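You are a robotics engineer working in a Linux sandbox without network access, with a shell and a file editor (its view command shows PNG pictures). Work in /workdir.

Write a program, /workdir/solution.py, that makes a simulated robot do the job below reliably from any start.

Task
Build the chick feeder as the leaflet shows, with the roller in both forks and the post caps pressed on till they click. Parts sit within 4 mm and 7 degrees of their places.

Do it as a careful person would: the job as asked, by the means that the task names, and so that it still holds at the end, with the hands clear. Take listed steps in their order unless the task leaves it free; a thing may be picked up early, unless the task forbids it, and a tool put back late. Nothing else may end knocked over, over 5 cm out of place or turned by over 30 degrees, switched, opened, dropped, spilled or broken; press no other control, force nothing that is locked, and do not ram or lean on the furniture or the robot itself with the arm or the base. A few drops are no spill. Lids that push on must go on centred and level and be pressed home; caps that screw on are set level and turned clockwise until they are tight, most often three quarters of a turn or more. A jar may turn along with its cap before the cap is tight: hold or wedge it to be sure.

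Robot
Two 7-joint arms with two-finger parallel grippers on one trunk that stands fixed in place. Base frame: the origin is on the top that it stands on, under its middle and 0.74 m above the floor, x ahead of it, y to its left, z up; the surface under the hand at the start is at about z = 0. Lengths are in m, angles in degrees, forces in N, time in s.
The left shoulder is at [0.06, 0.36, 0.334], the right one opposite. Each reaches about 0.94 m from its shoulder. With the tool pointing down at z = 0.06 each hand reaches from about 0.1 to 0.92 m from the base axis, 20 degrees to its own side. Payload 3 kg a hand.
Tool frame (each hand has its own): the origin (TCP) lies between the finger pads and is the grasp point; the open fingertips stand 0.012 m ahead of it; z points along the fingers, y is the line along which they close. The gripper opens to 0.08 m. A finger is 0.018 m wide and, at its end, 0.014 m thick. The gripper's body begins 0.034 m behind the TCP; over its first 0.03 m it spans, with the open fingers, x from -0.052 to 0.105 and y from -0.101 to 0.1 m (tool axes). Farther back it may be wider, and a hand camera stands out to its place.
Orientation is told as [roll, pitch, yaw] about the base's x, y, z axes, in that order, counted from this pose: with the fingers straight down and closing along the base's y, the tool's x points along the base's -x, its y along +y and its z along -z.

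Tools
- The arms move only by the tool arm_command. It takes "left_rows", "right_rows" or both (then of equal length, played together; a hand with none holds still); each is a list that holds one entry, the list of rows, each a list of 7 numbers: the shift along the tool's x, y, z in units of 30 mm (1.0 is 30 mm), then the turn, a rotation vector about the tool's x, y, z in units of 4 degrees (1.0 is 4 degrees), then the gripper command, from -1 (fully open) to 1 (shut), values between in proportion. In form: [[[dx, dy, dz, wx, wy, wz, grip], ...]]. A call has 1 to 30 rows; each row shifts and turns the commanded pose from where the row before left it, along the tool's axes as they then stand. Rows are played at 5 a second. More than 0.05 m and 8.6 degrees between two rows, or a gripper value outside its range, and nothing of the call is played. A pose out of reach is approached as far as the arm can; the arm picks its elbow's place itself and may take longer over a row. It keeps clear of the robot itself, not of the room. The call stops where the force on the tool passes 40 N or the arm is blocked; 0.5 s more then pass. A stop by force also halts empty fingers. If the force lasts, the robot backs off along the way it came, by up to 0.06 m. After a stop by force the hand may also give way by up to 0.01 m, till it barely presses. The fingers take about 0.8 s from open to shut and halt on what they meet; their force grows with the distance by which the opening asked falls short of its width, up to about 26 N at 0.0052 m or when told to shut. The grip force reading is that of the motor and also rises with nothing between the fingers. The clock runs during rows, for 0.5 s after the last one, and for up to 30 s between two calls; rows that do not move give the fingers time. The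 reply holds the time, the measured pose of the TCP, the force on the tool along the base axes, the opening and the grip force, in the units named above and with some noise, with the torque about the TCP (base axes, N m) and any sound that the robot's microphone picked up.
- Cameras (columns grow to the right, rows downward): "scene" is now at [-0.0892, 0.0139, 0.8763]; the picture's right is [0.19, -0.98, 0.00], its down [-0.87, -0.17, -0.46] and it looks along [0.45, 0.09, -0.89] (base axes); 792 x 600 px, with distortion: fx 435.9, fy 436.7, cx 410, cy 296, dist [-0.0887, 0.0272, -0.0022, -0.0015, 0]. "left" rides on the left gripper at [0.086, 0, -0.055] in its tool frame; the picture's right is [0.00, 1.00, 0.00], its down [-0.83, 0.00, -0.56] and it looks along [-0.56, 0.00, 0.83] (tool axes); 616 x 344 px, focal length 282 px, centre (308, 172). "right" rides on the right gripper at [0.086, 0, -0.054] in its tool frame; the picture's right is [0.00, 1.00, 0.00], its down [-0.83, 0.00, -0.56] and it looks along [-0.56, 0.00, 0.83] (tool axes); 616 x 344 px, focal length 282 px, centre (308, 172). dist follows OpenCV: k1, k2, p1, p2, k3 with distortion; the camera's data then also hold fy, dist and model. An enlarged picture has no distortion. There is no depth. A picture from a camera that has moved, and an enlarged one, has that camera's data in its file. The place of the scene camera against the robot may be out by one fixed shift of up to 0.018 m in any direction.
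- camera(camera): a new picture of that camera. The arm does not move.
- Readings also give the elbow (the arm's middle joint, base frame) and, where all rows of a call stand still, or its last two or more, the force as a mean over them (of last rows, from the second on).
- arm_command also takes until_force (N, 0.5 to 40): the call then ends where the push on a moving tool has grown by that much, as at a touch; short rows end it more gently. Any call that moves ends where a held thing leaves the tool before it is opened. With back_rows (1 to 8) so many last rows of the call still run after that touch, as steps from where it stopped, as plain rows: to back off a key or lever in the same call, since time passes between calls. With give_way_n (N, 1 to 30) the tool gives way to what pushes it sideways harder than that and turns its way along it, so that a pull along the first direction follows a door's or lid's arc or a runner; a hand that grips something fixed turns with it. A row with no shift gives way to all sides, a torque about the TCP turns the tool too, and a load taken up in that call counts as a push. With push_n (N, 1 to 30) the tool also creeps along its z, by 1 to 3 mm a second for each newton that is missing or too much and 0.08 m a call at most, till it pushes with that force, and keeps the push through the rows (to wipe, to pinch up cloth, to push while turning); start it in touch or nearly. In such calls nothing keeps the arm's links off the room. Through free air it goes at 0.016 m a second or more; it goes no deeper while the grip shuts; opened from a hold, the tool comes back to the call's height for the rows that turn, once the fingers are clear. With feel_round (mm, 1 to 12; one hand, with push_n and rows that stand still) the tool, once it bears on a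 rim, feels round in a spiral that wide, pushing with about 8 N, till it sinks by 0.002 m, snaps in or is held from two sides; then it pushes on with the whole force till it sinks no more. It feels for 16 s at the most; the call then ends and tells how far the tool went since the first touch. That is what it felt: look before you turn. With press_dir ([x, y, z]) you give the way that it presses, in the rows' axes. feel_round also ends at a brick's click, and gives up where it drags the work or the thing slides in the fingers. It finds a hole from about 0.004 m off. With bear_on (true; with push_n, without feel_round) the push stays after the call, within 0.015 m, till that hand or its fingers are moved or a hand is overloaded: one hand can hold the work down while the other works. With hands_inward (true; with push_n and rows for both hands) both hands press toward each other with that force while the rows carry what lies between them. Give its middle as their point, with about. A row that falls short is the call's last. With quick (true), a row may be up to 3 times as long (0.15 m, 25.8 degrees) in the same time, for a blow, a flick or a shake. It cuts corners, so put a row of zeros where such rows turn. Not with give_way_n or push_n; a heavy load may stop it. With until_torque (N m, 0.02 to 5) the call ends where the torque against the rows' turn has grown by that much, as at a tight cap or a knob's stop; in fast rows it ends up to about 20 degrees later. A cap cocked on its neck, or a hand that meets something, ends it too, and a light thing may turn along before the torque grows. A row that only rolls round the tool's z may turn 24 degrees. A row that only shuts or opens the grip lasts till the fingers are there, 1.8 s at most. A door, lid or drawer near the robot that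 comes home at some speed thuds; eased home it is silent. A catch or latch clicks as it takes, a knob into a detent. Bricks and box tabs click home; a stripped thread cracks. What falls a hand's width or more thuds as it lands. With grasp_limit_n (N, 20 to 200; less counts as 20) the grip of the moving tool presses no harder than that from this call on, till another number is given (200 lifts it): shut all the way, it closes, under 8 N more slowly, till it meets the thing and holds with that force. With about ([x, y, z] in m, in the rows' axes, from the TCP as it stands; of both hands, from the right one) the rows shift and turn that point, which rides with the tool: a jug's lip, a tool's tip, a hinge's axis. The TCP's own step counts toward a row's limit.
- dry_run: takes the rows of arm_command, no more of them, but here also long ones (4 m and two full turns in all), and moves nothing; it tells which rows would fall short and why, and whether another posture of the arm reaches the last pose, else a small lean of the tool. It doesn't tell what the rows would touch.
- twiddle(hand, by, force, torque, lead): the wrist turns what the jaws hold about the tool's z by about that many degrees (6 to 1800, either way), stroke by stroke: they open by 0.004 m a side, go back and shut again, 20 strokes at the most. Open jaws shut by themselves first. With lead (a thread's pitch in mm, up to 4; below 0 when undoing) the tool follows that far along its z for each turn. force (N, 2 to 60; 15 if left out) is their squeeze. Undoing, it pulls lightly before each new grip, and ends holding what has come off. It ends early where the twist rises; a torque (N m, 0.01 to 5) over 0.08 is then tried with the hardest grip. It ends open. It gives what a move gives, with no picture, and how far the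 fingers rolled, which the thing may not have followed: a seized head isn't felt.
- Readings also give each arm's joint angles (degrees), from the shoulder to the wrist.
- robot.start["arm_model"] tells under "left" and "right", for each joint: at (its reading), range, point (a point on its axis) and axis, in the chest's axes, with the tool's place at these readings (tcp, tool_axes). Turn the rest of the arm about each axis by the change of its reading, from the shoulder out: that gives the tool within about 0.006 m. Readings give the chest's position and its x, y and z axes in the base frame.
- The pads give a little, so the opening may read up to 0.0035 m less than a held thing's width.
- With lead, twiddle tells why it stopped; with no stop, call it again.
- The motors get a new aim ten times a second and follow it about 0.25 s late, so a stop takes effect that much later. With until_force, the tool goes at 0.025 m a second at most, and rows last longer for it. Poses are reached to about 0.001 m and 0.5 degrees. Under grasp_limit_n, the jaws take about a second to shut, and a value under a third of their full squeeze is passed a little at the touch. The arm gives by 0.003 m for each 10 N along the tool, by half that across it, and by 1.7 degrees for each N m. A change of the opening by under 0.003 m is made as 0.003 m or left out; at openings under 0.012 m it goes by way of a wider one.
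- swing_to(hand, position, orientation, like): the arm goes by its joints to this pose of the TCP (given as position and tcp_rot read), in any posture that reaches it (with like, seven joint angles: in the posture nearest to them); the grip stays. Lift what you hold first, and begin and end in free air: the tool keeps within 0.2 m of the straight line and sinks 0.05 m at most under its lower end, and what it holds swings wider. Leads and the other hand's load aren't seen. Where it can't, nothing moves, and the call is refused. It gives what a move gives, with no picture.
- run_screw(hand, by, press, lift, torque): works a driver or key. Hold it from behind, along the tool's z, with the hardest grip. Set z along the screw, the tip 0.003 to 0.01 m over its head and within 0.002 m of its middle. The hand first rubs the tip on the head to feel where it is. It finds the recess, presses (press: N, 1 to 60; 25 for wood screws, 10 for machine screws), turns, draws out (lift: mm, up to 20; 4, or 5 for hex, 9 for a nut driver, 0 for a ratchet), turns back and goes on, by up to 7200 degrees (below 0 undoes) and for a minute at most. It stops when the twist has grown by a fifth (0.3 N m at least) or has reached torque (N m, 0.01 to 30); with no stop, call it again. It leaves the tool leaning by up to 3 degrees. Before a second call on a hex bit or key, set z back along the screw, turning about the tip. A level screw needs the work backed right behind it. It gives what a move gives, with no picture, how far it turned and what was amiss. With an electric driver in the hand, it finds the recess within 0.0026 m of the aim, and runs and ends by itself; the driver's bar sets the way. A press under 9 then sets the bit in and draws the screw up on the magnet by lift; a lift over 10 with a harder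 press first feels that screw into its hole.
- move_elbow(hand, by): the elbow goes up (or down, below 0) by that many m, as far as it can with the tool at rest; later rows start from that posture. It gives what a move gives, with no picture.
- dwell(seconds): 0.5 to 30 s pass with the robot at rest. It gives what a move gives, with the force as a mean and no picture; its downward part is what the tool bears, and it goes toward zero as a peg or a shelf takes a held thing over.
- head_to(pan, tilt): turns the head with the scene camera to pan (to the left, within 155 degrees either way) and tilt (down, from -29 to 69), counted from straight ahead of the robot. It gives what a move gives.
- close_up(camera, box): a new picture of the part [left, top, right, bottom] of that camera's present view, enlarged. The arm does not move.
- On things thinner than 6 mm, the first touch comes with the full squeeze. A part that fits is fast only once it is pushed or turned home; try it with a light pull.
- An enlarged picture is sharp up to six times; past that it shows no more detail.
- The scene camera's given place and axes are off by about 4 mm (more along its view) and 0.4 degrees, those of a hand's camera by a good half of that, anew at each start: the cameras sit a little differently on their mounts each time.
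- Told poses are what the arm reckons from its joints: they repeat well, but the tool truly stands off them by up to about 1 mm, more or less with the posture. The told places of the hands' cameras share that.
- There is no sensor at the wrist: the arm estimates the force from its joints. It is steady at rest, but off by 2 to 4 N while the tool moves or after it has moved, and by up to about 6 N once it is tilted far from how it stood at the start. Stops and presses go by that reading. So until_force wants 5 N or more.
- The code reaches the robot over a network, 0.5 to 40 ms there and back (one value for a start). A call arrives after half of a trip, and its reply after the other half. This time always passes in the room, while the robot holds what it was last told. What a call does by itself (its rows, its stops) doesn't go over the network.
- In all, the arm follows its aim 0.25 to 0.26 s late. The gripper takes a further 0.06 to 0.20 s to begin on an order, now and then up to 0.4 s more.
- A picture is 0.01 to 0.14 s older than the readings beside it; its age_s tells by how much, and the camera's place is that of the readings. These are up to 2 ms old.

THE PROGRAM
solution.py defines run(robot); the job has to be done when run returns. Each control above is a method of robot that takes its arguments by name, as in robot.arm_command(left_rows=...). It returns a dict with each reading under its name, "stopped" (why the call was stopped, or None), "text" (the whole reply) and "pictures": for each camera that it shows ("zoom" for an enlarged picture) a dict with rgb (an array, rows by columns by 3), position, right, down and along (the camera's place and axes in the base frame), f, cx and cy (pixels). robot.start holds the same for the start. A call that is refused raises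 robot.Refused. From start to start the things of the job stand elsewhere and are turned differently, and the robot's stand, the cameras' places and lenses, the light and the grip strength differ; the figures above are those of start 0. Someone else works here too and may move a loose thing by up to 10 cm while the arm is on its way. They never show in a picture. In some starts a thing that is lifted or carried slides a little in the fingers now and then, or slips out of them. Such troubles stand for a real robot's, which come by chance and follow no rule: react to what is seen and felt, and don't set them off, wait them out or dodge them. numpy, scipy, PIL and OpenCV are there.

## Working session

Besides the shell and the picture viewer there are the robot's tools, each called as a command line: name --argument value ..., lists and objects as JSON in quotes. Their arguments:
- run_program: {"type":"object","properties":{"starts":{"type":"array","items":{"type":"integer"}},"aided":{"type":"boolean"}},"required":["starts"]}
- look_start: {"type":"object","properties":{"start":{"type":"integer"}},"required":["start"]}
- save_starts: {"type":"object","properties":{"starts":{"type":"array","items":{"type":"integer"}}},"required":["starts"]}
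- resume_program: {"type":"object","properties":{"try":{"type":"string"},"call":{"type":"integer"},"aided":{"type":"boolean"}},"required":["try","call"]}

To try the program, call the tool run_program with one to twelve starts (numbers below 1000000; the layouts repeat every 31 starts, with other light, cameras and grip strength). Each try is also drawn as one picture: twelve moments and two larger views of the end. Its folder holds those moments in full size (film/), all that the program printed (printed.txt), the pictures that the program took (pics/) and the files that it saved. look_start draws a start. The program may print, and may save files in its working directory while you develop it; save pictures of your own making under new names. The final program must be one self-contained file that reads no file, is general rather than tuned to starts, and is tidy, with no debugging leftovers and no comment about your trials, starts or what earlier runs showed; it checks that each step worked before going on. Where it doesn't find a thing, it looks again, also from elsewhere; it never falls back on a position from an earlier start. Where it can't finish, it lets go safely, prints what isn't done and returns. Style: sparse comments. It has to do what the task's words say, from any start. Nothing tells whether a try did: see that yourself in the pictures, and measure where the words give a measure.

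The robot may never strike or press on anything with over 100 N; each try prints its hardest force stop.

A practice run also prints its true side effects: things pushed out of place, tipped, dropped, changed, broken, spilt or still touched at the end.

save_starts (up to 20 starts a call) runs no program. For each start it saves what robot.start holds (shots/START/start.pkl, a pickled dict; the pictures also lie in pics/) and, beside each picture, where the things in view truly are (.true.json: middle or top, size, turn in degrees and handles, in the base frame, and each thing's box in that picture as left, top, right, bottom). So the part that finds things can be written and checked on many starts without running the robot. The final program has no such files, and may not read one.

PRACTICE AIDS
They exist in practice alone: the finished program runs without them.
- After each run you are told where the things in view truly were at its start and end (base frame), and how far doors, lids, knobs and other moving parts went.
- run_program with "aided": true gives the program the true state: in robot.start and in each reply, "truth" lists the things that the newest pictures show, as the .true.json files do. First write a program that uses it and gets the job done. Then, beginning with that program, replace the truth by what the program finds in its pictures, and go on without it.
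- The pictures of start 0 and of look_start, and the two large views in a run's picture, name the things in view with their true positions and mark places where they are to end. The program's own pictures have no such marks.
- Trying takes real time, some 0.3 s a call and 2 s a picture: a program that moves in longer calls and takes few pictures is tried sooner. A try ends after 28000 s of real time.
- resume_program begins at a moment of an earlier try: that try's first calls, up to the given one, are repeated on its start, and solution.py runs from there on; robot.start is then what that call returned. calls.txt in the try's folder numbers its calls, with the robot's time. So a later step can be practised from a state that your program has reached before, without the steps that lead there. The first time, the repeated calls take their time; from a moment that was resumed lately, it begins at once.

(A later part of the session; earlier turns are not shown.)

```bash
cd /workdir; cat src/h_job.py | head -260
```

```text
# ---------------------------------------------------------------- the job

class Moved(Trouble):
    """The part is no longer where it was seen."""


class Step:
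    """A part's place on the base in mm, and how far above that place it starts to go in."""

    def __init__(self, shape, x, z, entry):
        self.shape, self.place, self.entry = shape, shift(x * MM, 0, z * MM), entry * MM
        self.part = None


def leaflet_steps():
    return ([Step(TROUGH, 0, -7, 7)] + [Step(DIVIDER, x, -4, 37) for x in DIVIDER_AT]
            + [Step(HOOP, x, -22, 22) for x in HOOP_AT] + [Step(POST, x, -24, 24) for x in POST_AT]
            + [Step(ROLLER, 0, 98, 36)] + [Step(CAP, x, 113, 8) for x in POST_AT])


def nearest_twin(shape, T, like):
    return min((T @ twin for twin in shape.twins), key=lambda option: apart(option, like)[1])


def heading_of(T):
    return np.arctan2(T[1, 0], T[0, 0]) / DEG


class Job:
    def __init__(self, robot):
        self.rig, self.steps = Rig(robot), leaflet_steps()
        self.room = self.planner = self.lost = None

    # ---- getting about

    def travel(self, hand, T, q, route=None):
        """Swings to the pose T in the posture q. Returns the postures that lead back."""
        route, back = route or self.planner.route(hand, q), []
        if route is None:
            raise Trouble(f"there is no clear way for the {hand.name} arm")
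        for via in route:
            back.insert(0, hand.q)
            tools = hand.arm.place(np.linspace(hand.q, via, 9))[0][:, :3, 3]
            bow = np.linalg.norm(tools - np.linspace(tools[0], tools[-1], 9), axis=1).max()
            if bow > 0.15 or tools[:, 2].min() < min(tools[0, 2], tools[-1, 2]) - 0.035:
                middle = (hand.q + via) / 2
                self.rig.swing(hand, hand.arm.place(middle[None])[0][0], middle)
            self.rig.swing(hand, T if via is route[-1] else hand.arm.place(via[None])[0][0], via)
        return back

    def park(self, *hands):
        for hand in hands:
            if apart(hand.T, hand.park[0])[0] > 0.02:
                self.travel(hand, *hand.park)

    def peek(self, hands, point, distance, headings, tilts=(0, 15, -15), come_back=False):
        """A picture of the point from a hand's camera, or None where no hand gets there."""
        found = self.planner.vantage(hands, point, distance, headings, tilts)
        if found is None:
            return None
        hand, T, q = found
        start = hand.aim
        try:
            back = self.travel(hand, T, q)
        except Trouble:
            return None
        view = self.rig.look(hand.name)
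        if come_back:
            self.travel(hand, start, back[-1], back)
        return view

    # ---- finding things

    def survey(self):
        rig = self.rig
        for hand in rig.hands:
            rig.glide(hand, raised(hand.T, max(0.0, 0.45 - hand.T[2, 3])), step=0.04)
            rig.swing(hand, *hand.park)
        for pan, tilt in ((0, 62), (12, 58), (-12, 58)):
            rig.robot.head_to(pan=pan, tilt=tilt)
            view = rig.overview()
            self.room = Room(rig.trunk, *table_top(view))
            bases = find(BASE, view, self.room.on_table)
            if bases:
                break
        else:
            raise Trouble("the base was not found")
        self.planner, self.room.base = Planner(rig, self.room), bases[0].T
        view.balance = rig.balance["scene"] = colour_balance(view, self.room.base)
        for fit in find(LEAFLET, view, self.room.on_table):
            self.room.fixed += [(LEAFLET, fit.T), (STAND, fit.T @ spin(y=-29))]
        self.spot(view)
        self.calibrate(view, bases[0])
        self.search()

    def calibrate(self, overview, fit):
        """Both hands look at the bare base from several sides, which tells how each camera sits."""
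        rig, room = self.rig, self.room
        rig.mounts.add(overview, fit)
        for hand in rig.hands:
            seen = 0
            for distance, heading in ((0.26, 90), (0.2, 0), (0.2, 180), (0.3, 270)):
                headings = heading + heading_of(room.base) % 180 - 90 + np.array([0, 20, -20, 40, -40])
                view = self.peek([hand], room.base[:3, 3], distance, headings)
                if view is None:
                    continue
                doubt = spread(3, 0.5) if seen else spread((10, 10, 8), (0.5, 0.5, 1))
                fit = Fit(BASE, room.base if seen or hand is rig.hands[0] else rig.mounts.base, doubt, [view],
                          [t for t in room.things() if t[0] not in (BASE, JIG)], tries=300)
                if fit.support > 0.55:
                    rig.mounts.add(view, fit)
                    rig.balance.setdefault(hand.name, colour_balance(view, fit.T))
                    seen += 1
                    self.settle(rig.mounts.base)
            if not seen:
                raise Trouble(f"the {hand.name} camera did not see the base")
            self.park(hand)

    def settle(self, base):
        """Moves all that the head has seen along with the base, to where the hands see it."""
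        room = self.room
        change = shift(*(base - room.base)[:2, 3]) @ pose(room.base[:3, 3]) @ spin(
            z=heading_of(base) - heading_of(room.base)) @ pose(-room.base[:3, 3])
        room.base, room.fixed = base, [(shape, change @ T) for shape, T in room.fixed]
        for part in room.parts:
            part.T = change @ part.T

    def missing(self, shape):
        return sum(step.shape is shape for step in self.steps) - sum(p.shape is shape for p in self.room.parts)

    def spot(self, view, allowed=None):
        """Takes note of the missing parts that the picture shows."""
        room = self.room
        view.blockers += [(shape, T) for shape, T in room.fixed if shape is LEAFLET]
        for shape in GRASPS:
            if self.missing(shape):
                for fit in find(shape, view, allowed or room.on_table, room.things(), self.missing(shape)):
                    room.parts.append(Part(shape, fit.T))
                    rack = pose((*fit.T[:2, 3], 0)) @ spin(z=heading_of(fit.T))
                    if shape in RACKS and all(apart(rack, T)[0] > 0.02 for _, T in room.fixed):
                        room.fixed.append((RACKS[shape], rack))

    def search(self):
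        """Looks for missing parts with the hands' cameras, first where the head cannot see."""
        room = self.room
        spots = grid(np.arange(40, 800, 45), np.arange(-900, 900, 45), 10)
        spots = spots[room.on_table(spots) & (Solids(room.bounds + room.fixed).distance(spots) > 0.01)]
        worth = np.where(Solids(self.rig.head.blockers + room.things()).hide(self.rig.head.eye, spots), 1.0, 0.02)
        worth *= np.where(spots[:, 0] < 0.55, 1.0, 0.1)
        if self.lost is not None:
            worth += 5 * (np.linalg.norm(spots - self.lost, axis=1) < 0.15)
        for _ in range(24):
            if not any(self.missing(shape) for shape in GRASPS):
                return
            close = cdist(spots, spots) < 0.12
            best = (close @ worth + 0.1 * worth).argmax()
            view = self.peek(self.rig.hands, spots[best], 0.3, np.random.default_rng(best).permutation(12) * 30)
            worth[close[best]] *= 0.5
            if view is not None:
                self.spot(view)
                pixels, depth = view.project(spots)
                hidden = Solids(view.blockers + room.things()).hide(view.eye, spots)
                worth[view.shows(pixels, 25) & (depth < 0.42) & ~hidden] *= 0.02

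    def review(self):
        """Looks over the table again, forgets the parts that have gone from their places and finds them anew."""
        room = self.room
        self.park(*self.rig.hands)
        view = self.rig.overview()
        self.anchor(view)
        for part in [p for shape in GRASPS for p in room.loose(shape)]:
            around = Solids(view.blockers + room.things(part))
            hidden = around.hide(view.eye, carry(part.T, LOOKS[part.shape].core)).mean()
            if hidden < 0.3 and tinge(part.shape, part.T, view, view.marks(LOOKS[part.shape].tint)) < 0.4:
                self.forget(part)
        self.spot(view)
        self.search()

    def anchor(self, view, held=()):
        """Corrects a picture's pose so that it shows the base where it is known to be."""
        room = self.room
        others = [t for t in room.things() if t[0] not in (BASE, JIG)] + list(held)
        view.T = room.base @ inverse(Fit(BASE, room.base, spread(1.0, 0.1), [view], others, tries=30).T) @ view.T

    def forget(self, part):
        self.room.parts.remove(part)
        self.lost = part.middle

    def sight(self, hand, part, views, doubt):
        """Adds a picture from the hand to the views and measures the loose part again."""
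        shape, view = part.shape, self.rig.look(hand.name)
        views.append(view)
        if shape is ROLLER:
            views = [self.rig.close_up(carry(part.T, shape.corners))] + views
        lean = 2.0 if shape is HOOP else 0.3
        radius = np.hypot(*shape.half[:2]) / MM
        cov = spread((doubt, doubt, 1.0), (lean, lean, min(doubt / radius / DEG, 6.0)))
        fit = Fit(shape, part.T, cov, views, self.room.things(part))
        there = fit.supports[-1] > 0.52 - 0.25 * tinge(shape, fit.T, view, view.marks(LOOKS[shape].tint))
        if not there or (shape is ROLLER and fit.lengthwise < 0.25):
            self.forget(part)
            raise Moved(f"the {shape.name} has been moved")
        part.T = fit.T
        return fit

    # ---- picking up

    def pick(self, plan):
        rig, planner, (_, part, hand, grasp, _) = self.rig, self.planner, plan
        self.park(rig.other(hand))
        part.banned.add((hand, grasp))
        found = planner.approach(hand, part.T @ grasp.T, grasp.opening, self.room.solids(), rig.other(hand).body())
        if found is None:
            raise Trouble(f"the {part.shape.name} cannot be reached")
        _, way, q = found

        def over(height):
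            return raised(part.T @ grasp.T, height, way)

        rig.jaws(hand, grasp.opening)
        self.travel(hand, over(HOVER), q)
        hand.way_out, views = hand.aim, []
        self.sight(hand, part, views, 3.0)
        for side in (-0.06, 0.06) * (grasp.width < 0.01):  # thin parts are seen edge on from straight above
            T = hand.aim @ shift(y=side)
            if planner.hand_gap(T, hand.width, self.room.solids()) > 0.01 and hand.arm.follow(hand.q, T) is not None:
                rig.go(hand, T)
                self.sight(hand, part, views, 2.0)
                rig.go(hand, over(HOVER - 0.02))
                break
        if planner.hand_gap(over(0), grasp.opening, self.room.solids()) < -1.5 * MM:
            raise Moved(f"the {part.shape.name} lies otherwise than it seemed")
        rig.go(hand, over(0.035))
        self.sight(hand, part, views, 1.5)
        rig.trim(hand, over(0.035))
        if rig.glide(hand, raised(hand.aim, -0.035, way), step=0.004, until_force=7):
            raise Trouble(f"the fingers met something beside the {part.shape.name}")
        self.sight(hand, part, views, 1.0)
        rig.trim(hand, over(0))
        rig.jaws(hand, 0)
        if not -3.5 * MM < hand.width - grasp.width < 2.5 * MM:
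            raise Trouble(f"the {part.shape.name} was not gripped well")
        hand.part, hand.held_width, part.held = part, hand.width, True
        hand.hold = inverse(hand.T) @ part.T @ grasp.T @ inverse(grasp.shut)
        lift = 0.008 if part.shape in (TROUGH, CAP) else 0.03
        if rig.glide(hand, raised(hand.aim, lift), step=0.006):
            raise Trouble(f"the {part.shape.name} does not come up")
        rig.go(hand, raised(hand.aim, HOVER - lift, way))
        hand.way_out = None

    # ---- putting in

    def taker(self, step):
        """The step already done whose part takes this step's part, unless the base does."""
        takers = [s for s in self.steps if s.part and s.shape is {DIVIDER: TROUGH, CAP: POST}.get(step.shape)]
        return min(takers, key=lambda s: apart(s.place, step.place)[0], default=None)

    def seat(self, step, like=None):
```

```bash
cd /workdir; cat src/h_job.py | tail -n +261; cat dev/dbg.py
```

```text
        """Where the step's part belongs; of poses that look the same, the one most like the given one."""
        T, taker = self.room.base @ step.place, self.taker(step)
        if taker:
            T = nearest_twin(taker.shape, taker.part.T, self.room.base) @ inverse(taker.place) @ step.place
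        return T if like is None else nearest_twin(step.shape, T, like)

    def watch(self, hand, step):
        """A picture of the held part from the side, by the other hand, if that gets there."""
        side = heading_of(hand.T) + 90
        headings = [side + turned + half for turned in (0, 20, -20, 40, -40) for half in (0, 180)]
        point = carry(self.seat(step), (0, 0, step.entry))
        for distance in (0.3, 0.36):
            view = self.peek([self.rig.other(hand)], point, distance, headings, (-25, -15, -35), come_back=True)
            if view:
                return [view]
        return []

    def measure(self, hand, step, watched=False):
        """Looks at the held part and at its place from the hand, the head and perhaps the other hand."""
        rig, room, shape = self.rig, self.room, step.shape
        views = self.watch(hand, step) if watched else []
        T = hand.T @ hand.hold
        views[:0] = rig.look(hand.name), rig.close_up(np.vstack([carry(T, shape.corners), carry(room.base, BASE.corners)]))
        others = [t for t in room.things() if t[0] not in (BASE, JIG)] + [(shape, T)]
        was = room.base
        room.base = Fit(BASE, was, spread((0.7, 0.7, 0.2), (0.05, 0.05, 0.15)), views[:1], others, tries=30).T
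        for view in views[1:]:
            self.anchor(view, [(shape, T)])
        for part in (part for part in room.parts if part.built):
            part.T = room.base @ inverse(was) @ part.T
        taker = self.taker(step)
        if taker:
            cov = spread((0.6, 0.6, 0.3), (0.05, 0.05, 0.3) if taker.shape is TROUGH else (0.3, 0.3, 0.7))
            taker.part.T = Fit(taker.shape, self.seat(taker), cov, views, room.things(taker.part) + [(shape, T)], tries=30).T
        arm, fits = lever(T[:3, 3] - hand.T[:3, 3]), []
        for slip in (0.5, 2, 6):
            cov = spread((slip, 0.3, slip), (2 + slip if shape is HOOP else 0.3, slip, 0.4), hand.T)
            fits.append(Fit(shape, T, arm @ cov @ arm.T, views, room.things(), tries=int(30 + 40 * slip)))
        fit = next(fit for fit in fits if fit.support > max(f.support for f in fits) - 0.03)
        if fit.support < 0.35:
            raise Trouble(f"the {shape.name} cannot be made out in the fingers")
        hand.hold = inverse(hand.T) @ fit.T
        fit.all = fits
        return fit

    def mouth(self, hand, step):
        """The pose in which the held part starts to go in."""
        return raised(self.seat(step, hand.T @ hand.hold), step.entry)

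    def bring(self, hand, T):
        """Moves the held part to the pose T, finely."""
        target = T @ inverse(hand.hold)
        distance, angle = apart(hand.T, target)
        if distance > 3 * MM or angle > 2:
            self.rig.go(hand, target, step=0.012)
        self.rig.trim(hand, target, hand.hold[:3, 3])

    def height(self, hand, step):
        return (hand.T @ hand.hold)[2, 3] - self.seat(step)[2, 3]

    def lower(self, hand, step, to, force=6):
        """Lowers the held part to that height above its place. Tells whether it touched on the way."""
        down = self.height(hand, step) - to
        return bool(self.rig.glide(hand, raised(hand.aim, -down), step=0.0012, until_force=force))

    def hook(self, hand, step, side):
        """From a touch on the rim: dips one corner of a square part, draws it against its mate, sets the part straight."""
        mouth = raised(self.mouth(hand, step), self.height(hand, step) - step.entry)
        outward = np.array([np.sign(mouth[:3, 0] @ (mouth - self.room.base)[:3, 3]), side, 0])
        corner = 13 * MM * outward * (1 if step.shape is POST else -1)

        def tilted(aside, depth, angle):
            lean = pose(corner + (aside * outward - depth * UP) * MM, turn(unit(np.cross(UP, corner)) * angle * DEG))
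            return mouth @ lean @ shift(*-corner) @ inverse(hand.hold)

        self.rig.glide(hand, raised(hand.aim, 4 * MM))
        self.rig.glide(hand, tilted(-2, -3, 14), step=0.01)
        self.rig.trim(hand, tilted(-2, -3, 14), hand.hold[:3, 3])
        for stage in ((-2, 3.3, 14), (2, 3.3, 14), (2.3, 3.6, 7), (2.3, 4.2, 0), (0, 4.6, 0)):
            if self.rig.glide(hand, tilted(*stage), step=0.004, until_force=8):
                return

    def enter(self, hand, step, attempt):
        """Gets the held part a little way in. Tells whether it went."""
        def blocked():
            return self.height(hand, step) > step.entry - 3.3 * MM

        probe = (0, 0, 0, 1.3, -1.3, 0, 2.6, -2.6)[attempt] * MM * (step.shape is HOOP)
        self.bring(hand, raised(self.mouth(hand, step), 3 * MM) @ shift(y=probe))
        self.lower(hand, step, step.entry - 6 * MM)
        if blocked() and step.shape in (TROUGH, DIVIDER):
            self.rig.feel(hand, push_n=10, feel_round=3)
        elif blocked() and step.shape in (POST, CAP):
            self.hook(hand, step, (-1) ** attempt)
        return not blocked()

    def insert(self, hand, step):
        rig = self.rig
        for attempt in range(8):
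            self.measure(hand, step)
            self.bring(hand, raised(self.mouth(hand, step), 4 * MM))
            self.measure(hand, step, watched=attempt in (2, 5))
            rig.heard = ""
            if self.enter(hand, step, attempt):
                self.lower(hand, step, -3 * MM, force=10)
                if step.shape is CAP and self.height(hand, step) < 3.5 * MM:
                    rig.glide(hand, raised(hand.aim, -12 * MM), step=0.001, until_force=24)
                self.measure(hand, step)
                distance, angle = apart(hand.T @ hand.hold, self.seat(step, hand.T @ hand.hold))
                if (distance < 3.5 * MM and angle < 4) or (step.shape is CAP and rig.clicked()):
                    return
            rig.glide(hand, raised(hand.aim, step.entry + 6 * MM - self.height(hand, step)), step=0.005)
        raise Trouble(f"the {step.shape.name} does not go in")

    def press(self, hand, step):
        """Presses a cap home with the shut fingertips."""
        rig = self.rig
        top = shift(*carry(self.seat(step), (0, 0, 18 * MM)) + UP * 12 * MM) @ spin(z=heading_of(hand.T) + 180) @ POINTING_DOWN
        rig.jaws(hand, 0)
        for force in (28, 36):
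            rig.go(hand, raised(top, 0.01))
            rig.glide(hand, raised(top, -0.014), step=0.001, until_force=force)
            if rig.clicked():
                break
        rig.go(hand, raised(top, 0.06))

    def let_go(self, hand):
        part, hand.part = hand.part, None
        part.T, part.held = hand.T @ hand.hold, False
        hand.way_out = raised(hand.aim, 0.06, hand.way)
        self.rig.jaws(hand, hand.held_width + 14 * MM)
        self.rig.go(hand, hand.way_out, step=0.015)
        hand.way_out = None
        return part

    def carry_to(self, hand, seat, height):
        found = self.planner.approach(hand, seat @ inverse(hand.hold), hand.width + 12 * MM, self.room.solids(),
                                      self.rig.other(hand).body(), height)
        if found is None:
            raise Trouble(f"the {hand.part.shape.name} cannot be brought to its place")
        _, hand.way, q = found
        self.travel(hand, raised(seat @ inverse(hand.hold), height, hand.way), q)

    def set_down(self, hand, spot):
        self.carry_to(hand, spot, 0.04)
        self.rig.glide(hand, raised(spot @ inverse(hand.hold), -4 * MM), step=0.002, until_force=6)
        self.let_go(hand)

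    # ---- the steps

    def seats(self, step):
        return [self.seat(step) @ twin for twin in step.shape.twins if twin[2, 2] > 0]

    def fetch(self, part, step, to_come=()):
        """Moves a part that is hard to get at to the open table. Tells whether there was a way."""
        spots = self.planner.free_spots(part, self.seats(step), step.entry + 0.04, to_come)
        plan = self.planner.plan(part, spots, 0.04, fine=False)
        if plan:
            self.pick(plan)
            self.set_down(plan.hand, plan.seat)
            part.banned.clear()
        return bool(plan)

    def look_ahead(self):
        """Moves the roller and the caps aside in good time where the growing feeder would shut them in."""
        for shape in (ROLLER, CAP):
            index = [step.shape for step in self.steps].index(shape)
            step, to_come = self.steps[index], [(s.shape, self.seat(s)) for s in self.steps[:index]]
            for part in self.room.loose(shape):
                if not part.handy and not self.steps[index - 1].part:
                    plan = self.planner.plan_ahead(part, self.seats(step), step.entry + 0.04, to_come)
                    part.handy = bool(plan and plan.cost < 6) or self.fetch(part, step, to_come)

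    def choose(self, step):
        """A plan for the step, if need be after moving a part to where it is easier to take."""
        for _ in range(3):
            parts = sorted(self.room.loose(step.shape), key=lambda p: np.linalg.norm(p.middle - self.seat(step)[:3, 3]))
            plans = (self.planner.plan(part, self.seats(step), step.entry + 0.04) for part in parts)
            plans = list(itertools.islice(filter(None, plans), 2))
            if plans:
                return min(plans, key=lambda plan: plan.cost)
            if not any(self.fetch(part, step) for part in parts):
                break
        raise Trouble(f"no {step.shape.name} was found that can be taken")

    def build(self, step):
        self.look_ahead()
        plan = self.choose(step)
        hand = plan.hand
        self.pick(plan)
        self.carry_to(hand, plan.seat, step.entry + 0.04)
        self.insert(hand, step)
        part = self.let_go(hand)
        if step.shape is CAP and not self.rig.clicked():
            self.press(hand, step)
        seat = self.seat(step, part.T)
        fit = Fit(step.shape, seat, spread(1.5, 2.0 if step.shape is HOOP else 0.7), [self.rig.look(hand.name)],
                  self.room.things(part))
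        part.T, (distance, angle) = fit.T, apart(fit.T, seat)
        step.check = fit
        if fit.support < 0.3 or distance > 4.5 * MM or angle > 6:
            raise Trouble(f"the {step.shape.name} did not stay in its place")
        part.built, step.part = True, part

    def put_away(self, hand):
        """Sets what the hand holds on the table."""
        part = hand.part
        self.rig.glide(hand, raised(hand.aim, max(0.0, 0.2 - (hand.T @ hand.hold)[2, 3])), step=0.01)
        part.T = hand.T @ hand.hold
        step = next(s for s in self.steps if s.shape is part.shape and not s.part)
        for spot in sorted(self.planner.free_spots(part, self.seats(step), step.entry + 0.04), key=lambda T: apart(T, part.T)[1]):
            try:
                return self.set_down(hand, spot)
            except Trouble:
                if not hand.part:
                    return

    def recover(self):
        """Frees both hands and finds out anew what lies where."""
        for hand in self.rig.hands:
            if hand.part and not hand.empty():
                hand.way_out = None
                self.put_away(hand)
            if hand.part:
                hand.part.T = hand.T @ hand.hold
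                self.forget(hand.part)
                hand.part = None
            if hand.way_out is not None:
                self.rig.jaws(hand, max(hand.width + 12 * MM, OPEN * (1 - hand.grip) / 2))
                self.rig.glide(hand, hand.way_out, step=0.01)
                hand.way_out = None
        self.review()

    def work(self):
        self.survey()
        for step in self.steps:
            for attempt in range(5):
                if step.part:
                    break
                try:
                    if attempt:
                        self.recover()
                    self.build(step)
                except Trouble as trouble:
                    last = trouble
            if not step.part:
                raise last
        self.park(*self.rig.hands)


def run(robot):
    Job(robot).work()


import pickle,time,traceback
LOG=[]; TXT=open('log.txt','w'); STATE={}
def say(*a): print(*a,file=TXT,flush=True)
def f3(v,k=1000,n=1): return '['+' '.join('%.*f'%(n,x*k) for x in v)+']'
def fT(T): return f3(T[:3,3])+f3(Rotation.from_matrix(T[:3,:3]).as_euler('xyz',degrees=True),1)
def fd(A,B): d=offset(A,B); return f3(d[:3],1000,2)+f3(d[3:],1/DEG,2)
class Spy:
    def __init__(s,robot): s.r=robot; s.start=robot.start; s.Refused=robot.Refused; s.n=0; s.t=0
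    def __getattr__(s,name):
        f=getattr(s.r,name)
        def call(**kw):
            s.n+=1
            try: r=f(**kw)
            except s.r.Refused as e: say('  #%d REFUSED'%s.n,name,kw if name!='arm_command' else '',e); raise
            s.t=r.get('time_s',s.t); job=STATE['job']
            if name in('camera','close_up'):
                p=list(r['pictures'].values())[0]; q=dict(p); q['jpg']=cv2.imencode('.png',q.pop('rgb'),[cv2.IMWRITE_PNG_COMPRESSION,1])[1]
                hs={h.name:h for h in job.rig.hands}
                if kw['camera'] in hs: q['position']=carry(hs[kw['camera']].T,hs[kw['camera']].lens)
                LOG.append(dict(q,cam=kw['camera'],tag=STATE.get('tag',''),truth=r.get('truth'),call=s.n,mend=dict(job.rig.mounts.mend),balance=dict(job.rig.balance),
                    hands={h.name:(h.T.copy(),h.width,h.q,h.part and h.part.shape.name,h.hold) for h in job.rig.hands},
                    base=job.room and job.room.base,parts=job.room and [(p.shape.name,p.T,p.built,p.held) for p in job.room.parts]))
                STATE['truth']=r.get('truth')
            elif name in('arm_command','swing_to'):
                h=kw.get('hand') or ('left' if 'left_rows' in kw else 'right'); opt={k:v for k,v in kw.items() if not k.endswith('rows') and k not in('hand','position','orientation','like','press_dir')}
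                ex=[l for l in r['text'].split('\n') if not l.startswith(('left_','right_','chest','head','time_s','stopped','right joints','left joints','truth'))]
                if name=='swing_to':
                    d=np.abs(np.array(r[h+'_joint angles'])-kw['like']).max()
                    if d>8: ex.append('posture off %.0f: %s vs %s'%(d,r[h+'_joint angles'],np.round(kw['like'])))
                if r['stopped'] or opt or ex: say('  #%d t=%.0f %s %s'%(s.n,s.t,name[:5],h[0]),opt,f3(r[h+'_position']),'F',r[h+'_wrist_force'],'w',r[h+'_gripper_width'],(r['stopped'] or '')[:100],str(ex)[:260] if ex else '')
            return r
        return call
def wrap(cls,name,before=None,after=None):
    f=getattr(cls,name)
    def g(self,*a,**k):
        if before: before(self,*a,**k)
        r=f(self,*a,**k)
        if after: after(self,r,*a,**k)
        return r
    setattr(cls,name,g)
def tag(t): STATE['tag']=t
def true_of(shape,T):
    names={'trough':'feed trough','hoop':'wire hoop','divider':'trough divider','post':'forked post','roller':'guard roller','cap':'post cap','base':'feeder base'}
    c=carry(T,(0,0,.048) if shape is HOOP else shape.middle); xs=[x for x in STATE.get('truth') or [] if x['name']==names[shape.name]]
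    if not xs: return ''
    x=min(xs,key=lambda x:np.linalg.norm(x['centre']-c)); return 'err%s tilt %s'%(f3(c-x['centre']),x['tilt'])
def plan_text(pl):
    g=pl.grasp; return '%s %s cost %.1f tool %s part %s'%(pl.part.shape.name,pl.hand.name,pl.cost,fT(g.T@POINTING_DOWN),fT(pl.part.T))
wrap(Job,'pick',lambda j,pl:(tag('pick '+pl.part.shape.name),say('#%d t=%.0f PICK'%(j.rig.robot.n,j.rig.robot.t),plan_text(pl))),lambda j,r,pl:say('  held',f3([pl.hand.width]),'hold vs nominal',fd(inverse(pl.grasp.shut),pl.hand.hold)))
wrap(Job,'sight',lambda j,h,p,*a,**k:STATE.update(was=p.T),lambda j,r,h,p,*a,**k:say('  sight pic',len(LOG)-1,'%.2f %.2f'%(r.supports[-1],r.lengthwise),fd(STATE['was'],p.T),true_of(p.shape,p.T)))
def after_measure(j,fit,h,step,*a,**k):
    T=h.T@h.hold; say('  measure pic',len(LOG)-len(fit.supports),'sup',f3(fit.supports,1,2),f3([f.support for f in fit.all],100,0),'dhold',fd(h.T@STATE['was'],T),'vs seat',fd(j.seat(step,T),T),'dbase',f3(offset(STATE['b'],j.room.base)[:3],1000,2),true_of(step.shape,T))
wrap(Job,'measure',lambda j,h,step,*a,**k:(tag('measure '+step.shape.name),STATE.update(was=h.hold,b=j.room.base)),after_measure)
wrap(Job,'lower',None,lambda j,r,h,step,*a,**k:say('  lower ->%.1f (entry %.0f)'%(j.height(h,step)*1000,step.entry*1000),r))
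wrap(Job,'build',None,lambda j,r,step:step.part and say('  BUILT',step.shape.name,'%.2f'%step.check.support,fd(j.seat(step,step.part.T),step.part.T),true_of(step.shape,step.part.T)))
wrap(Job,'survey',None,lambda j,r:say('SURVEY t=%.0f base'%j.rig.robot.t,fT(j.room.base),[p.shape.name[0] for p in j.room.parts],{c:fT(m) for c,m in j.rig.mounts.mend.items()},[s[0][0] for s in j.rig.mounts.sightings]))
ALL={s.name:s for s in (BASE,TROUGH,DIVIDER,HOOP,POST,ROLLER,CAP,LEAFLET,STAND)}; ALL.update({'rack '+k.name:v for k,v in RACKS.items()}); NAME={v:k for k,v in ALL.items()}
def save_state(j):
    r=j.room; st=dict(low=r.low,high=r.high,base=r.base,fixed=[(NAME[s],T) for s,T in r.fixed],parts=[dict(vars(p),shape=p.shape.name,banned=set()) for p in r.parts],
        steps=[r.parts.index(s.part) if s.part else None for s in j.steps],mounts=vars(j.rig.mounts),balance=j.rig.balance,n=j.rig.robot.n,lens=[h.lens for h in j.rig.hands],hands=[(h.aim,h.grip) for h in j.rig.hands])
    pickle.dump(st,open('state_%d.pkl'%j.rig.robot.n,'wb'))
def load_state(j,st):
    rig=j.rig; j.room=r=Room(rig.trunk,st['low'],st['high']); j.planner=Planner(rig,r); r.base=st['base']; r.fixed=[(ALL[n],T) for n,T in st['fixed']]
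    for d in st['parts']:
        p=Part(ALL[d['shape']],d['T']); vars(p).update(d,shape=p.shape); r.parts.append(p)
    for s,i in zip(j.steps,st['steps']): s.part=None if i is None else r.parts[i]
    vars(rig.mounts).update(st['mounts']); rig.balance=st['balance']; rig.robot.n=st['n']
    for h,(a,g) in zip(rig.hands,st['hands']): h.aim,h.grip=a,g
    for h,l in zip(rig.hands,st['lens']): h.lens=l
    rig.head=rig.look('scene')
wrap(Job,'build',lambda j,step:save_state(j))
wrap(Job,'watch',None,lambda j,r,h,step:say('  watch',len(r),'t=%.0f'%j.rig.robot.t))
wrap(Job,'enter',None,lambda j,r,h,step,a:say('  enter',a,r,'%.1f'%((j.height(h,step)-step.entry)*1000)))
wrap(Job,'fetch',lambda j,p,*a:say('FETCH',p.shape.name,fT(p.T)),lambda j,r,p,*a:say('  fetched',r,fT(p.T)))
wrap(Job,'review',lambda j:tag('review'),lambda j,r:say('  REVIEWED t=%.0f pic %d'%(j.rig.robot.t,len(LOG)),[(p.shape.name,f3(p.T[:3,3],n=0)) for p in j.room.parts if not p.built and p.shape is not HOOP],'missing',[s.name for s in GRASPS if j.missing(s)]))
_init=Trouble.__init__
def _ti(self,*a): _init(self,*a); say('  !!',type(self).__name__,*a)
Trouble.__init__=_ti
_Jinit=Job.__init__
def _ji(self,robot): STATE['job']=self; _Jinit(self,robot)
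Job.__init__=_ji
_run=run
def run(robot):
    spy=Spy(robot); t=time.time()
    if 'RESUME' in globals(): spy.start=dict(robot.start,**robot.dwell(seconds=0.5)); spy.start['pictures']={n:dict(position=(0,0,0)) for n in HANDS}; RESUME['n']+=1
    try: _run(spy)
    except Exception: say(traceback.format_exc()); print(traceback.format_exc()[-70:])
    finally:
        pickle.dump(LOG,open('log.pkl','wb')); say('END t=%.0f calls %d real %.0f cpu %.0f'%(spy.t,spy.n,time.time()-t,time.process_time()))
```

```bash
cd /workdir; cat dev/lg.py; for s in 8; do grep -n "PICK hoop" runs/024_start$s/log.txt | tail -8; awk '/PICK hoop/{n++} n==5' runs/024_start$s/log.txt | cut -c1-220 | head -60; done
```

```text
from truth import *
import sys
SH={s.name:s for s in (BASE,TROUGH,DIVIDER,HOOP,POST,ROLLER,CAP)}
_arms=None
def logof(run):
    d=sorted(glob.glob(f'/workdir/runs/{run}*/log.pkl'))[-1]; return pickle.load(open(d,'rb'))
def viewof(e):
    global _arms
    if _arms is None:
        st=start(0); chest=pose(st["chest position"], np.array(st["chest axes"]).T); _arms={n:Arm(st['arm_model'][n],chest) for n in HANDS}
    p=dict(e,rgb=cv2.imdecode(e['jpg'],1)); cam=e['cam']; B=[(MAST,np.eye(4))]+[(FOOT,shift(0.06,y)) for y in(-.36,.36)]
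    for n,(T,w,q,_,_) in e['hands'].items():
        B+=hand_at(T,w,boom=cam!=n)
        if cam!=n: B+=[(KNUCKLE,shift(*b)) for b in _arms[n].place(q[None])[1][0]]
    return View(p,cam,e['mend'][cam],B,e['balance'].get(cam,1.0))
def things_of(e):
    P=[(SH[n],T) for n,T,b,h in e['parts'] or [] if not h]+([(BASE,e['base'])] if e['base'] is not None else [])
    H=[(SH[n],T@hold) for T,w,q,n,hold in e['hands'].values() if n]
    return P,H
if __name__=='__main__':
    L=logof(sys.argv[1]); ims=[]; over=sys.argv[2][-1]=='o'
    for k in sys.argv[4:]:
        e=L[int(k)]; v=viewof(e); im=v.rgb.copy(); P,H=things_of(e)
        if over:
            for sh,T in P+H: im=draw(v,sh,T,[x for x in P+H if x[1] is not T],im,(255,255,0) if any(T is t for _,t in H) else (255,0,255))
        if im.shape[0]>400: im=cv2.resize(im,None,fx=400/im.shape[0],fy=400/im.shape[0],interpolation=cv2.INTER_AREA)
        cv2.putText(im,k+' '+e['tag'],(5,20),0,0.6,(255,255,0),1); ims.append(im)
    show(ims,int(sys.argv[2].rstrip('o')),float(sys.argv[3]))
58:#148 t=188 PICK hoop right cost 0.4 tool [0.0 0.0 93.7][0.0 -0.0 90.0] part [422.0 -194.5 3.7][-0.8 -2.3 90.5]
74:#182 t=225 PICK hoop right cost 0.2 tool [0.0 0.0 93.7][0.0 -0.0 90.0] part [421.6 -149.4 3.7][-1.3 -2.6 90.2]
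98:#229 t=269 PICK hoop right cost 0.3 tool [0.0 0.0 93.7][0.0 -0.0 -90.0] part [422.5 -239.4 3.9][0.7 2.1 -89.4]
114:#269 t=307 PICK hoop left cost 0.6 tool [0.0 0.0 93.7][0.0 -0.0 -90.0] part [422.3 -283.5 3.6][-1.4 -2.4 90.7]
172:#428 t=484 PICK hoop left cost 0.6 tool [0.0 0.0 93.7][0.0 -0.0 90.0] part [421.9 -328.1 3.9][-1.2 -2.4 90.4]
#428 t=484 PICK hoop left cost 0.6 tool [0.0 0.0 93.7][0.0 -0.0 90.0] part [421.9 -328.1 3.9][-1.2 -2.4 90.4]
  sight pic 156 0.67 0.68 [-3.90 5.34 0.39][0.63 -0.42 -0.55] err[1.6 0.7 0.2] tilt 3
  sight pic 157 0.56 0.64 [-1.98 0.52 -0.66][0.36 0.80 0.17] err[0.3 0.9 -0.5] tilt 3
  sight pic 158 0.65 0.67 [-0.28 -0.06 -0.07][-0.11 0.30 -0.20] err[0.3 0.9 -0.5] tilt 3
  #439 t=502 arm_c l {'until_force': 7} [414.8 -328.0 97.2] F [0.2, -1.1, 1.1] w 0.0226  
  sight pic 159 0.70 0.68 [-0.10 -0.29 -0.27][-0.27 0.05 -0.11] err[0.3 0.9 -0.8] tilt 3
  held [3.7] hold vs nominal [0.09 -0.55 0.47][0.16 0.09 0.18]
  measure pic 160 sup [0.77 0.85] [73 79 79] dhold [-0.52 1.80 -2.49][1.12 0.71 0.07] vs seat [0.34 1.24 59.83][0.95 0.57 0.06] dbase [-0.11 0.18 -0.03] err[0.5 0.6 -1.2] tilt 1
  measure pic 162 sup [0.77 0.81] [78 77 78] dhold [-0.24 0.32 0.02][0.23 0.13 0.01] vs seat [-0.27 0.55 25.71][0.49 0.11 0.20] dbase [0.17 -0.07 0.13] err[0.7 0.3 -0.2] tilt 0
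  #458 t=519 arm_c l {'until_force': 6} [384.5 137.8 128.4] F [0.5, 0.5, 0.7] w 0.0036  
  lower ->15.6 (entry 22) False
  enter 0 True -6.4
  #459 t=523 arm_c l {'until_force': 10} [385.4 137.1 111.6] F [-0.1, 1.8, 5.4] w 0.0036  
  lower ->-1.2 (entry 22) False
  measure pic 164 sup [0.76 0.00] [76 79 79] dhold [-0.26 0.08 0.15][0.01 0.06 0.31] vs seat [0.60 -1.08 -0.99][-0.10 0.16 0.47] dbase [0.10 0.09 -0.06] err[0.7 0.2 -0.9] tilt 1
  BUILT hoop 0.74 [-0.16 0.53 -0.65][0.61 0.86 0.86] err[0.5 0.2 -0.6] tilt 0
  !! Trouble no hoop was found that can be taken
  REVIEWED t=605 pic 193 [('post', '[378 484 3]'), ('post', '[378 409 3]'), ('roller', '[710 440 14]'), ('cap', '[629 -269 -0]'), ('cap', '[267 -423 -0]')] missing ['hoop']
  !! Trouble no hoop was found that can be taken
  REVIEWED t=684 pic 219 [('post', '[378 484 3]'), ('post', '[378 409 3]'), ('roller', '[710 440 14]'), ('cap', '[629 -269 -0]'), ('cap', '[267 -423 -0]')] missing ['hoop']
  !! Trouble no hoop was found that can be taken
  REVIEWED t=764 pic 245 [('post', '[378 484 3]'), ('post', '[378 409 3]'), ('roller', '[710 440 14]'), ('cap', '[629 -269 -0]'), ('cap', '[267 -423 -0]')] missing ['hoop']
  !! Trouble no hoop was found that can be taken
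  #652 t=815 swing r {} [374.4 14.8 218.8] F [-1.2, -0.1, 0.3] w 0.0179  ['posture off 8: [45.2, 1.4, 1.0, 134.6, 19.3, 49.5, 62.8] vs [ 37.   1.   9. 135.  19.  49.  63.]']
  REVIEWED t=840 pic 271 [('post', '[378 484 3]'), ('post', '[378 409 3]'), ('roller', '[710 440 14]'), ('cap', '[629 -269 -0]'), ('cap', '[267 -423 -0]')] missing ['hoop']
  !! Trouble no hoop was found that can be taken
Traceback (most recent call last):
  File "solution.py", line 1840, in run
    try: _run(spy)
         ~~~~^^^^^
  File "solution.py", line 1752, in run
    Job(robot).work()
    ~~~~~~~~~~~~~~~^^
  File "solution.py", line 1747, in work
    raise last
  File "solution.py", line 1743, in work
    self.build(step)
    ~~~~~~~~~~^^^^^^
  File "solution.py", line 1791, in g
    r=f(self,*a,**k)
  File "solution.py", line 1791, in g
    r=f(self,*a,**k)
  File "solution.py", line 1688, in build
    plan = self.choose(step)
  File "solution.py", line 1684, in choose
    raise Trouble(f"no {step.shape.name} was found that can be taken")
<run_path>.Trouble: no hoop was found that can be taken

END t=840 calls 671 real 865 cpu 104
```

```bash
cd /workdir; sed -n 114,171p runs/024_start8/log.txt | cut -c1-200
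```

```text
#269 t=307 PICK hoop left cost 0.6 tool [0.0 0.0 93.7][0.0 -0.0 -90.0] part [422.3 -283.5 3.6][-1.4 -2.4 90.7]
  sight pic 92 0.66 0.73 [-4.04 5.22 -0.10][1.08 -1.69 -0.37] err[0.7 0.8 -0.6] tilt 3
  sight pic 93 0.60 0.70 [-1.28 0.38 -0.42][0.25 0.96 -0.01] err[0.2 1.0 -1.0] tilt 3
  sight pic 94 0.65 0.69 [-0.34 -0.65 -0.02][-0.40 0.27 -0.05] err[0.1 0.7 -1.0] tilt 3
  #281 t=326 arm_c l {'until_force': 7} [414.1 -284.2 95.8] F [-0.8, 0.2, 2.0] w 0.0226  
  sight pic 95 0.56 0.66 [0.14 -0.16 0.13][-0.05 -0.21 -0.05] err[0.0 0.6 -0.9] tilt 3
  held [3.8] hold vs nominal [-0.31 -0.20 0.41][0.00 -0.09 0.01]
  measure pic 96 sup [0.68 0.87] [66 68 73] dhold [-2.15 -0.15 2.25][-0.15 -0.03 0.30] vs seat [-1.59 0.34 63.87][0.13 -0.20 0.29] dbase [-0.59 -0.17 -0.05] err[-2.4 0.1 1.6] tilt 2
  measure pic 98 sup [0.69 0.75] [71 68 71] dhold [-0.26 0.81 0.17][0.55 0.24 0.30] vs seat [-0.71 1.01 26.26][0.69 0.03 0.07] dbase [0.39 -0.03 0.08] err[-1.9 0.3 2.1] tilt 2
  #297 t=341 arm_c l {'until_force': 6} [387.5 138.2 123.8] F [0.3, 1.2, 0.7] w 0.0038  
  lower ->16.3 (entry 22) False
  enter 0 True -5.7
  #298 t=345 arm_c l {'until_force': 10} [386.7 137.4 111.0] F [-0.9, 0.7, 1.5] w 0.0038 stopped in row 16 (left hand): the force on the tool changed by as much as was asked; the commanded  
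  lower ->3.5 (entry 22) True
  measure pic 100 sup [0.77 0.86] [72 77 74] dhold [3.78 1.13 -0.10][0.63 -1.66 0.14] vs seat [3.67 0.82 3.26][0.80 -1.63 0.21] dbase [0.09 0.01 0.09] err[0.2 0.0 2.2] tilt 2
  measure pic 102 sup [0.71 0.77] [68 72 73] dhold [-4.24 -0.08 -0.81][-0.11 2.66 0.15] vs seat [-0.18 1.16 26.36][0.70 1.03 0.34] dbase [-0.09 -0.12 -0.11] err[-1.6 0.3 0.2] tilt 2
  measure pic 104 sup [0.69 0.88] [72 72 70] dhold [0.22 0.58 0.17][0.26 -0.03 0.38] vs seat [0.02 0.67 26.20][0.15 -0.19 0.19] dbase [-0.03 0.07 -0.01] err[-1.4 0.4 1.0] tilt 1
  #310 t=352 arm_c l {'until_force': 6} [385.3 137.0 131.9] F [-0.7, -0.2, 1.3] w 0.0038 stopped in row 3 (left hand): the force on the tool changed by as much as was asked; the commanded p 
  lower ->23.6 (entry 22) True
  enter 1 False 1.6
  measure pic 106 sup [0.67 0.89] [70 70 70] dhold [-0.05 0.07 0.02][0.02 0.02 0.07] vs seat [0.08 -0.28 27.76][0.16 -0.17 0.27] dbase [0.08 -0.18 0.05] err[-1.3 0.2 0.6] tilt 1
  watch 0 t=354
  measure pic 108 sup [0.68 0.89] [71 72 71] dhold [-0.06 0.03 0.02][-0.00 0.03 0.01] vs seat [0.07 -0.25 25.96][0.14 -0.15 0.30] dbase [-0.26 0.30 0.01] err[-1.5 0.6 0.9] tilt 1
  #319 t=357 arm_c l {'until_force': 6} [385.1 137.0 131.9] F [-0.2, -0.9, 1.0] w 0.0038 stopped in row 4 (left hand): the force on the tool changed by as much as was asked; the commanded p 
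  lower ->23.6 (entry 22) True
  enter 2 False 1.6
  measure pic 110 sup [0.68 0.89] [71 71 69] dhold [0.08 0.05 -0.09][0.02 -0.10 -0.01] vs seat [0.14 -0.37 27.65][0.17 -0.25 -0.25] dbase [0.14 -0.13 -0.08] err[-1.4 1.3 0.5] tilt 1
  measure pic 112 sup [0.68 0.88] [71 71 70] dhold [0.03 -0.07 -0.13][-0.03 -0.10 -0.02] vs seat [0.24 -0.19 25.03][0.14 -0.35 -0.15] dbase [-0.19 -0.05 -0.01] err[-1.5 0.4 0.8] tilt 1
  #331 t=364 arm_c l {'until_force': 6} [384.6 137.7 132.1] F [-1.3, 0.7, 0.9] w 0.0038 stopped in row 3 (left hand): the force on the tool changed by as much as was asked; the commanded p 
  lower ->23.6 (entry 22) True
  enter 3 False 1.6
  measure pic 114 sup [0.69 0.81] [71 71 72] dhold [0.03 0.09 -0.01][0.03 0.00 0.02] vs seat [-1.47 0.71 27.92][0.18 0.15 -0.21] dbase [0.11 0.11 0.10] err[-1.7 0.4 0.8] tilt 2
  measure pic 116 sup [0.68 0.79] [70 70 70] dhold [0.10 -0.02 -0.15][-0.02 -0.13 0.03] vs seat [-0.18 -0.25 25.48][0.15 0.01 -0.20] dbase [0.04 -0.06 -0.01] err[-1.5 0.4 0.4] tilt 2
  #341 t=369 arm_c l {'until_force': 6} [386.5 136.8 132.2] F [-1.4, 0.3, 1.7] w 0.0038 stopped in row 2 (left hand): the force on the tool changed by as much as was asked; the commanded p 
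  lower ->23.5 (entry 22) True
  enter 4 False 1.5
  measure pic 118 sup [0.66 0.76] [68 68 68] dhold [-0.04 -0.05 0.00][-0.07 0.02 -0.00] vs seat [0.54 -0.34 27.80][0.10 0.03 -0.22] dbase [0.16 0.25 -0.00] err[-1.6 0.6 0.7] tilt 2
  watch 0 t=372
  measure pic 120 sup [0.68 0.80] [70 70 70] dhold [0.05 0.39 0.04][0.21 -0.01 -0.02] vs seat [-0.22 0.63 26.02][0.21 0.02 -0.21] dbase [-0.22 0.05 0.01] err[-1.6 1.6 0.9] tilt 2
  #351 t=375 arm_c l {'until_force': 6} [385.5 137.5 132.2] F [-0.3, 0.4, 1.1] w 0.0038 stopped in row 4 (left hand): the force on the tool changed by as much as was asked; the commanded p 
  lower ->23.5 (entry 22) True
  enter 5 False 1.5
  measure pic 122 sup [0.68 0.78] [70 70 71] dhold [-0.15 -0.26 -0.00][-0.13 0.09 0.01] vs seat [-0.37 0.65 27.86][0.18 0.10 -0.22] dbase [0.02 -0.31 0.06] err[-1.7 0.3 0.8] tilt 2
  measure pic 124 sup [0.70 0.80] [72 72 72] dhold [0.12 -0.07 0.12][-0.04 0.02 -0.01] vs seat [-0.03 0.06 25.99][0.13 0.12 -0.21] dbase [0.07 -0.09 -0.02] err[-1.2 0.6 0.9] tilt 2
  #362 t=381 arm_c l {'until_force': 6} [382.6 136.4 132.1] F [-0.1, 1.7, 1.1] w 0.0038 stopped in row 4 (left hand): the force on the tool changed by as much as was asked; the commanded p 
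  lower ->23.5 (entry 22) True
  enter 6 False 1.5
  measure pic 126 sup [0.68 0.87] [71 70 69] dhold [0.03 0.27 -0.03][0.21 -0.06 -0.06] vs seat [-3.03 -0.36 27.95][0.36 0.05 -0.29] dbase [0.04 0.30 0.03] err[-1.2 1.3 0.9] tilt 1
  measure pic 128 sup [0.67 0.81] [69 70 67] dhold [0.09 0.25 -0.04][0.08 -0.08 -0.02] vs seat [0.22 0.07 25.62][-0.17 -0.02 0.19] dbase [0.02 0.03 0.06] err[-1.0 1.2 0.7] tilt 2
  #372 t=387 arm_c l {'until_force': 6} [387.7 138.0 131.9] F [-0.7, -0.1, 0.3] w 0.0038 stopped in row 3 (left hand): the force on the tool changed by as much as was asked; the commanded p 
  lower ->23.1 (entry 22) True
  enter 7 False 1.1
  !! Trouble the hoop does not go in
  !! Trouble there is no clear way for the left arm
  !! Trouble the hoop cannot be brought to its place
  !! Trouble there is no clear way for the left arm
  #377 t=403 arm_c l {'until_force': 6} [188.2 39.3 96.5] F [-1.1, 1.5, 0.0] w 0.0036 stopped in row 23 (left hand): the force on the tool changed by as much as was asked; the commanded  
  REVIEWED t=484 pic 156 [('post', '[378 484 3]'), ('post', '[378 409 3]'), ('roller', '[710 440 14]'), ('cap', '[629 -269 -0]'), ('cap', '[267 -423 -0]')] missing ['hoop']
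```

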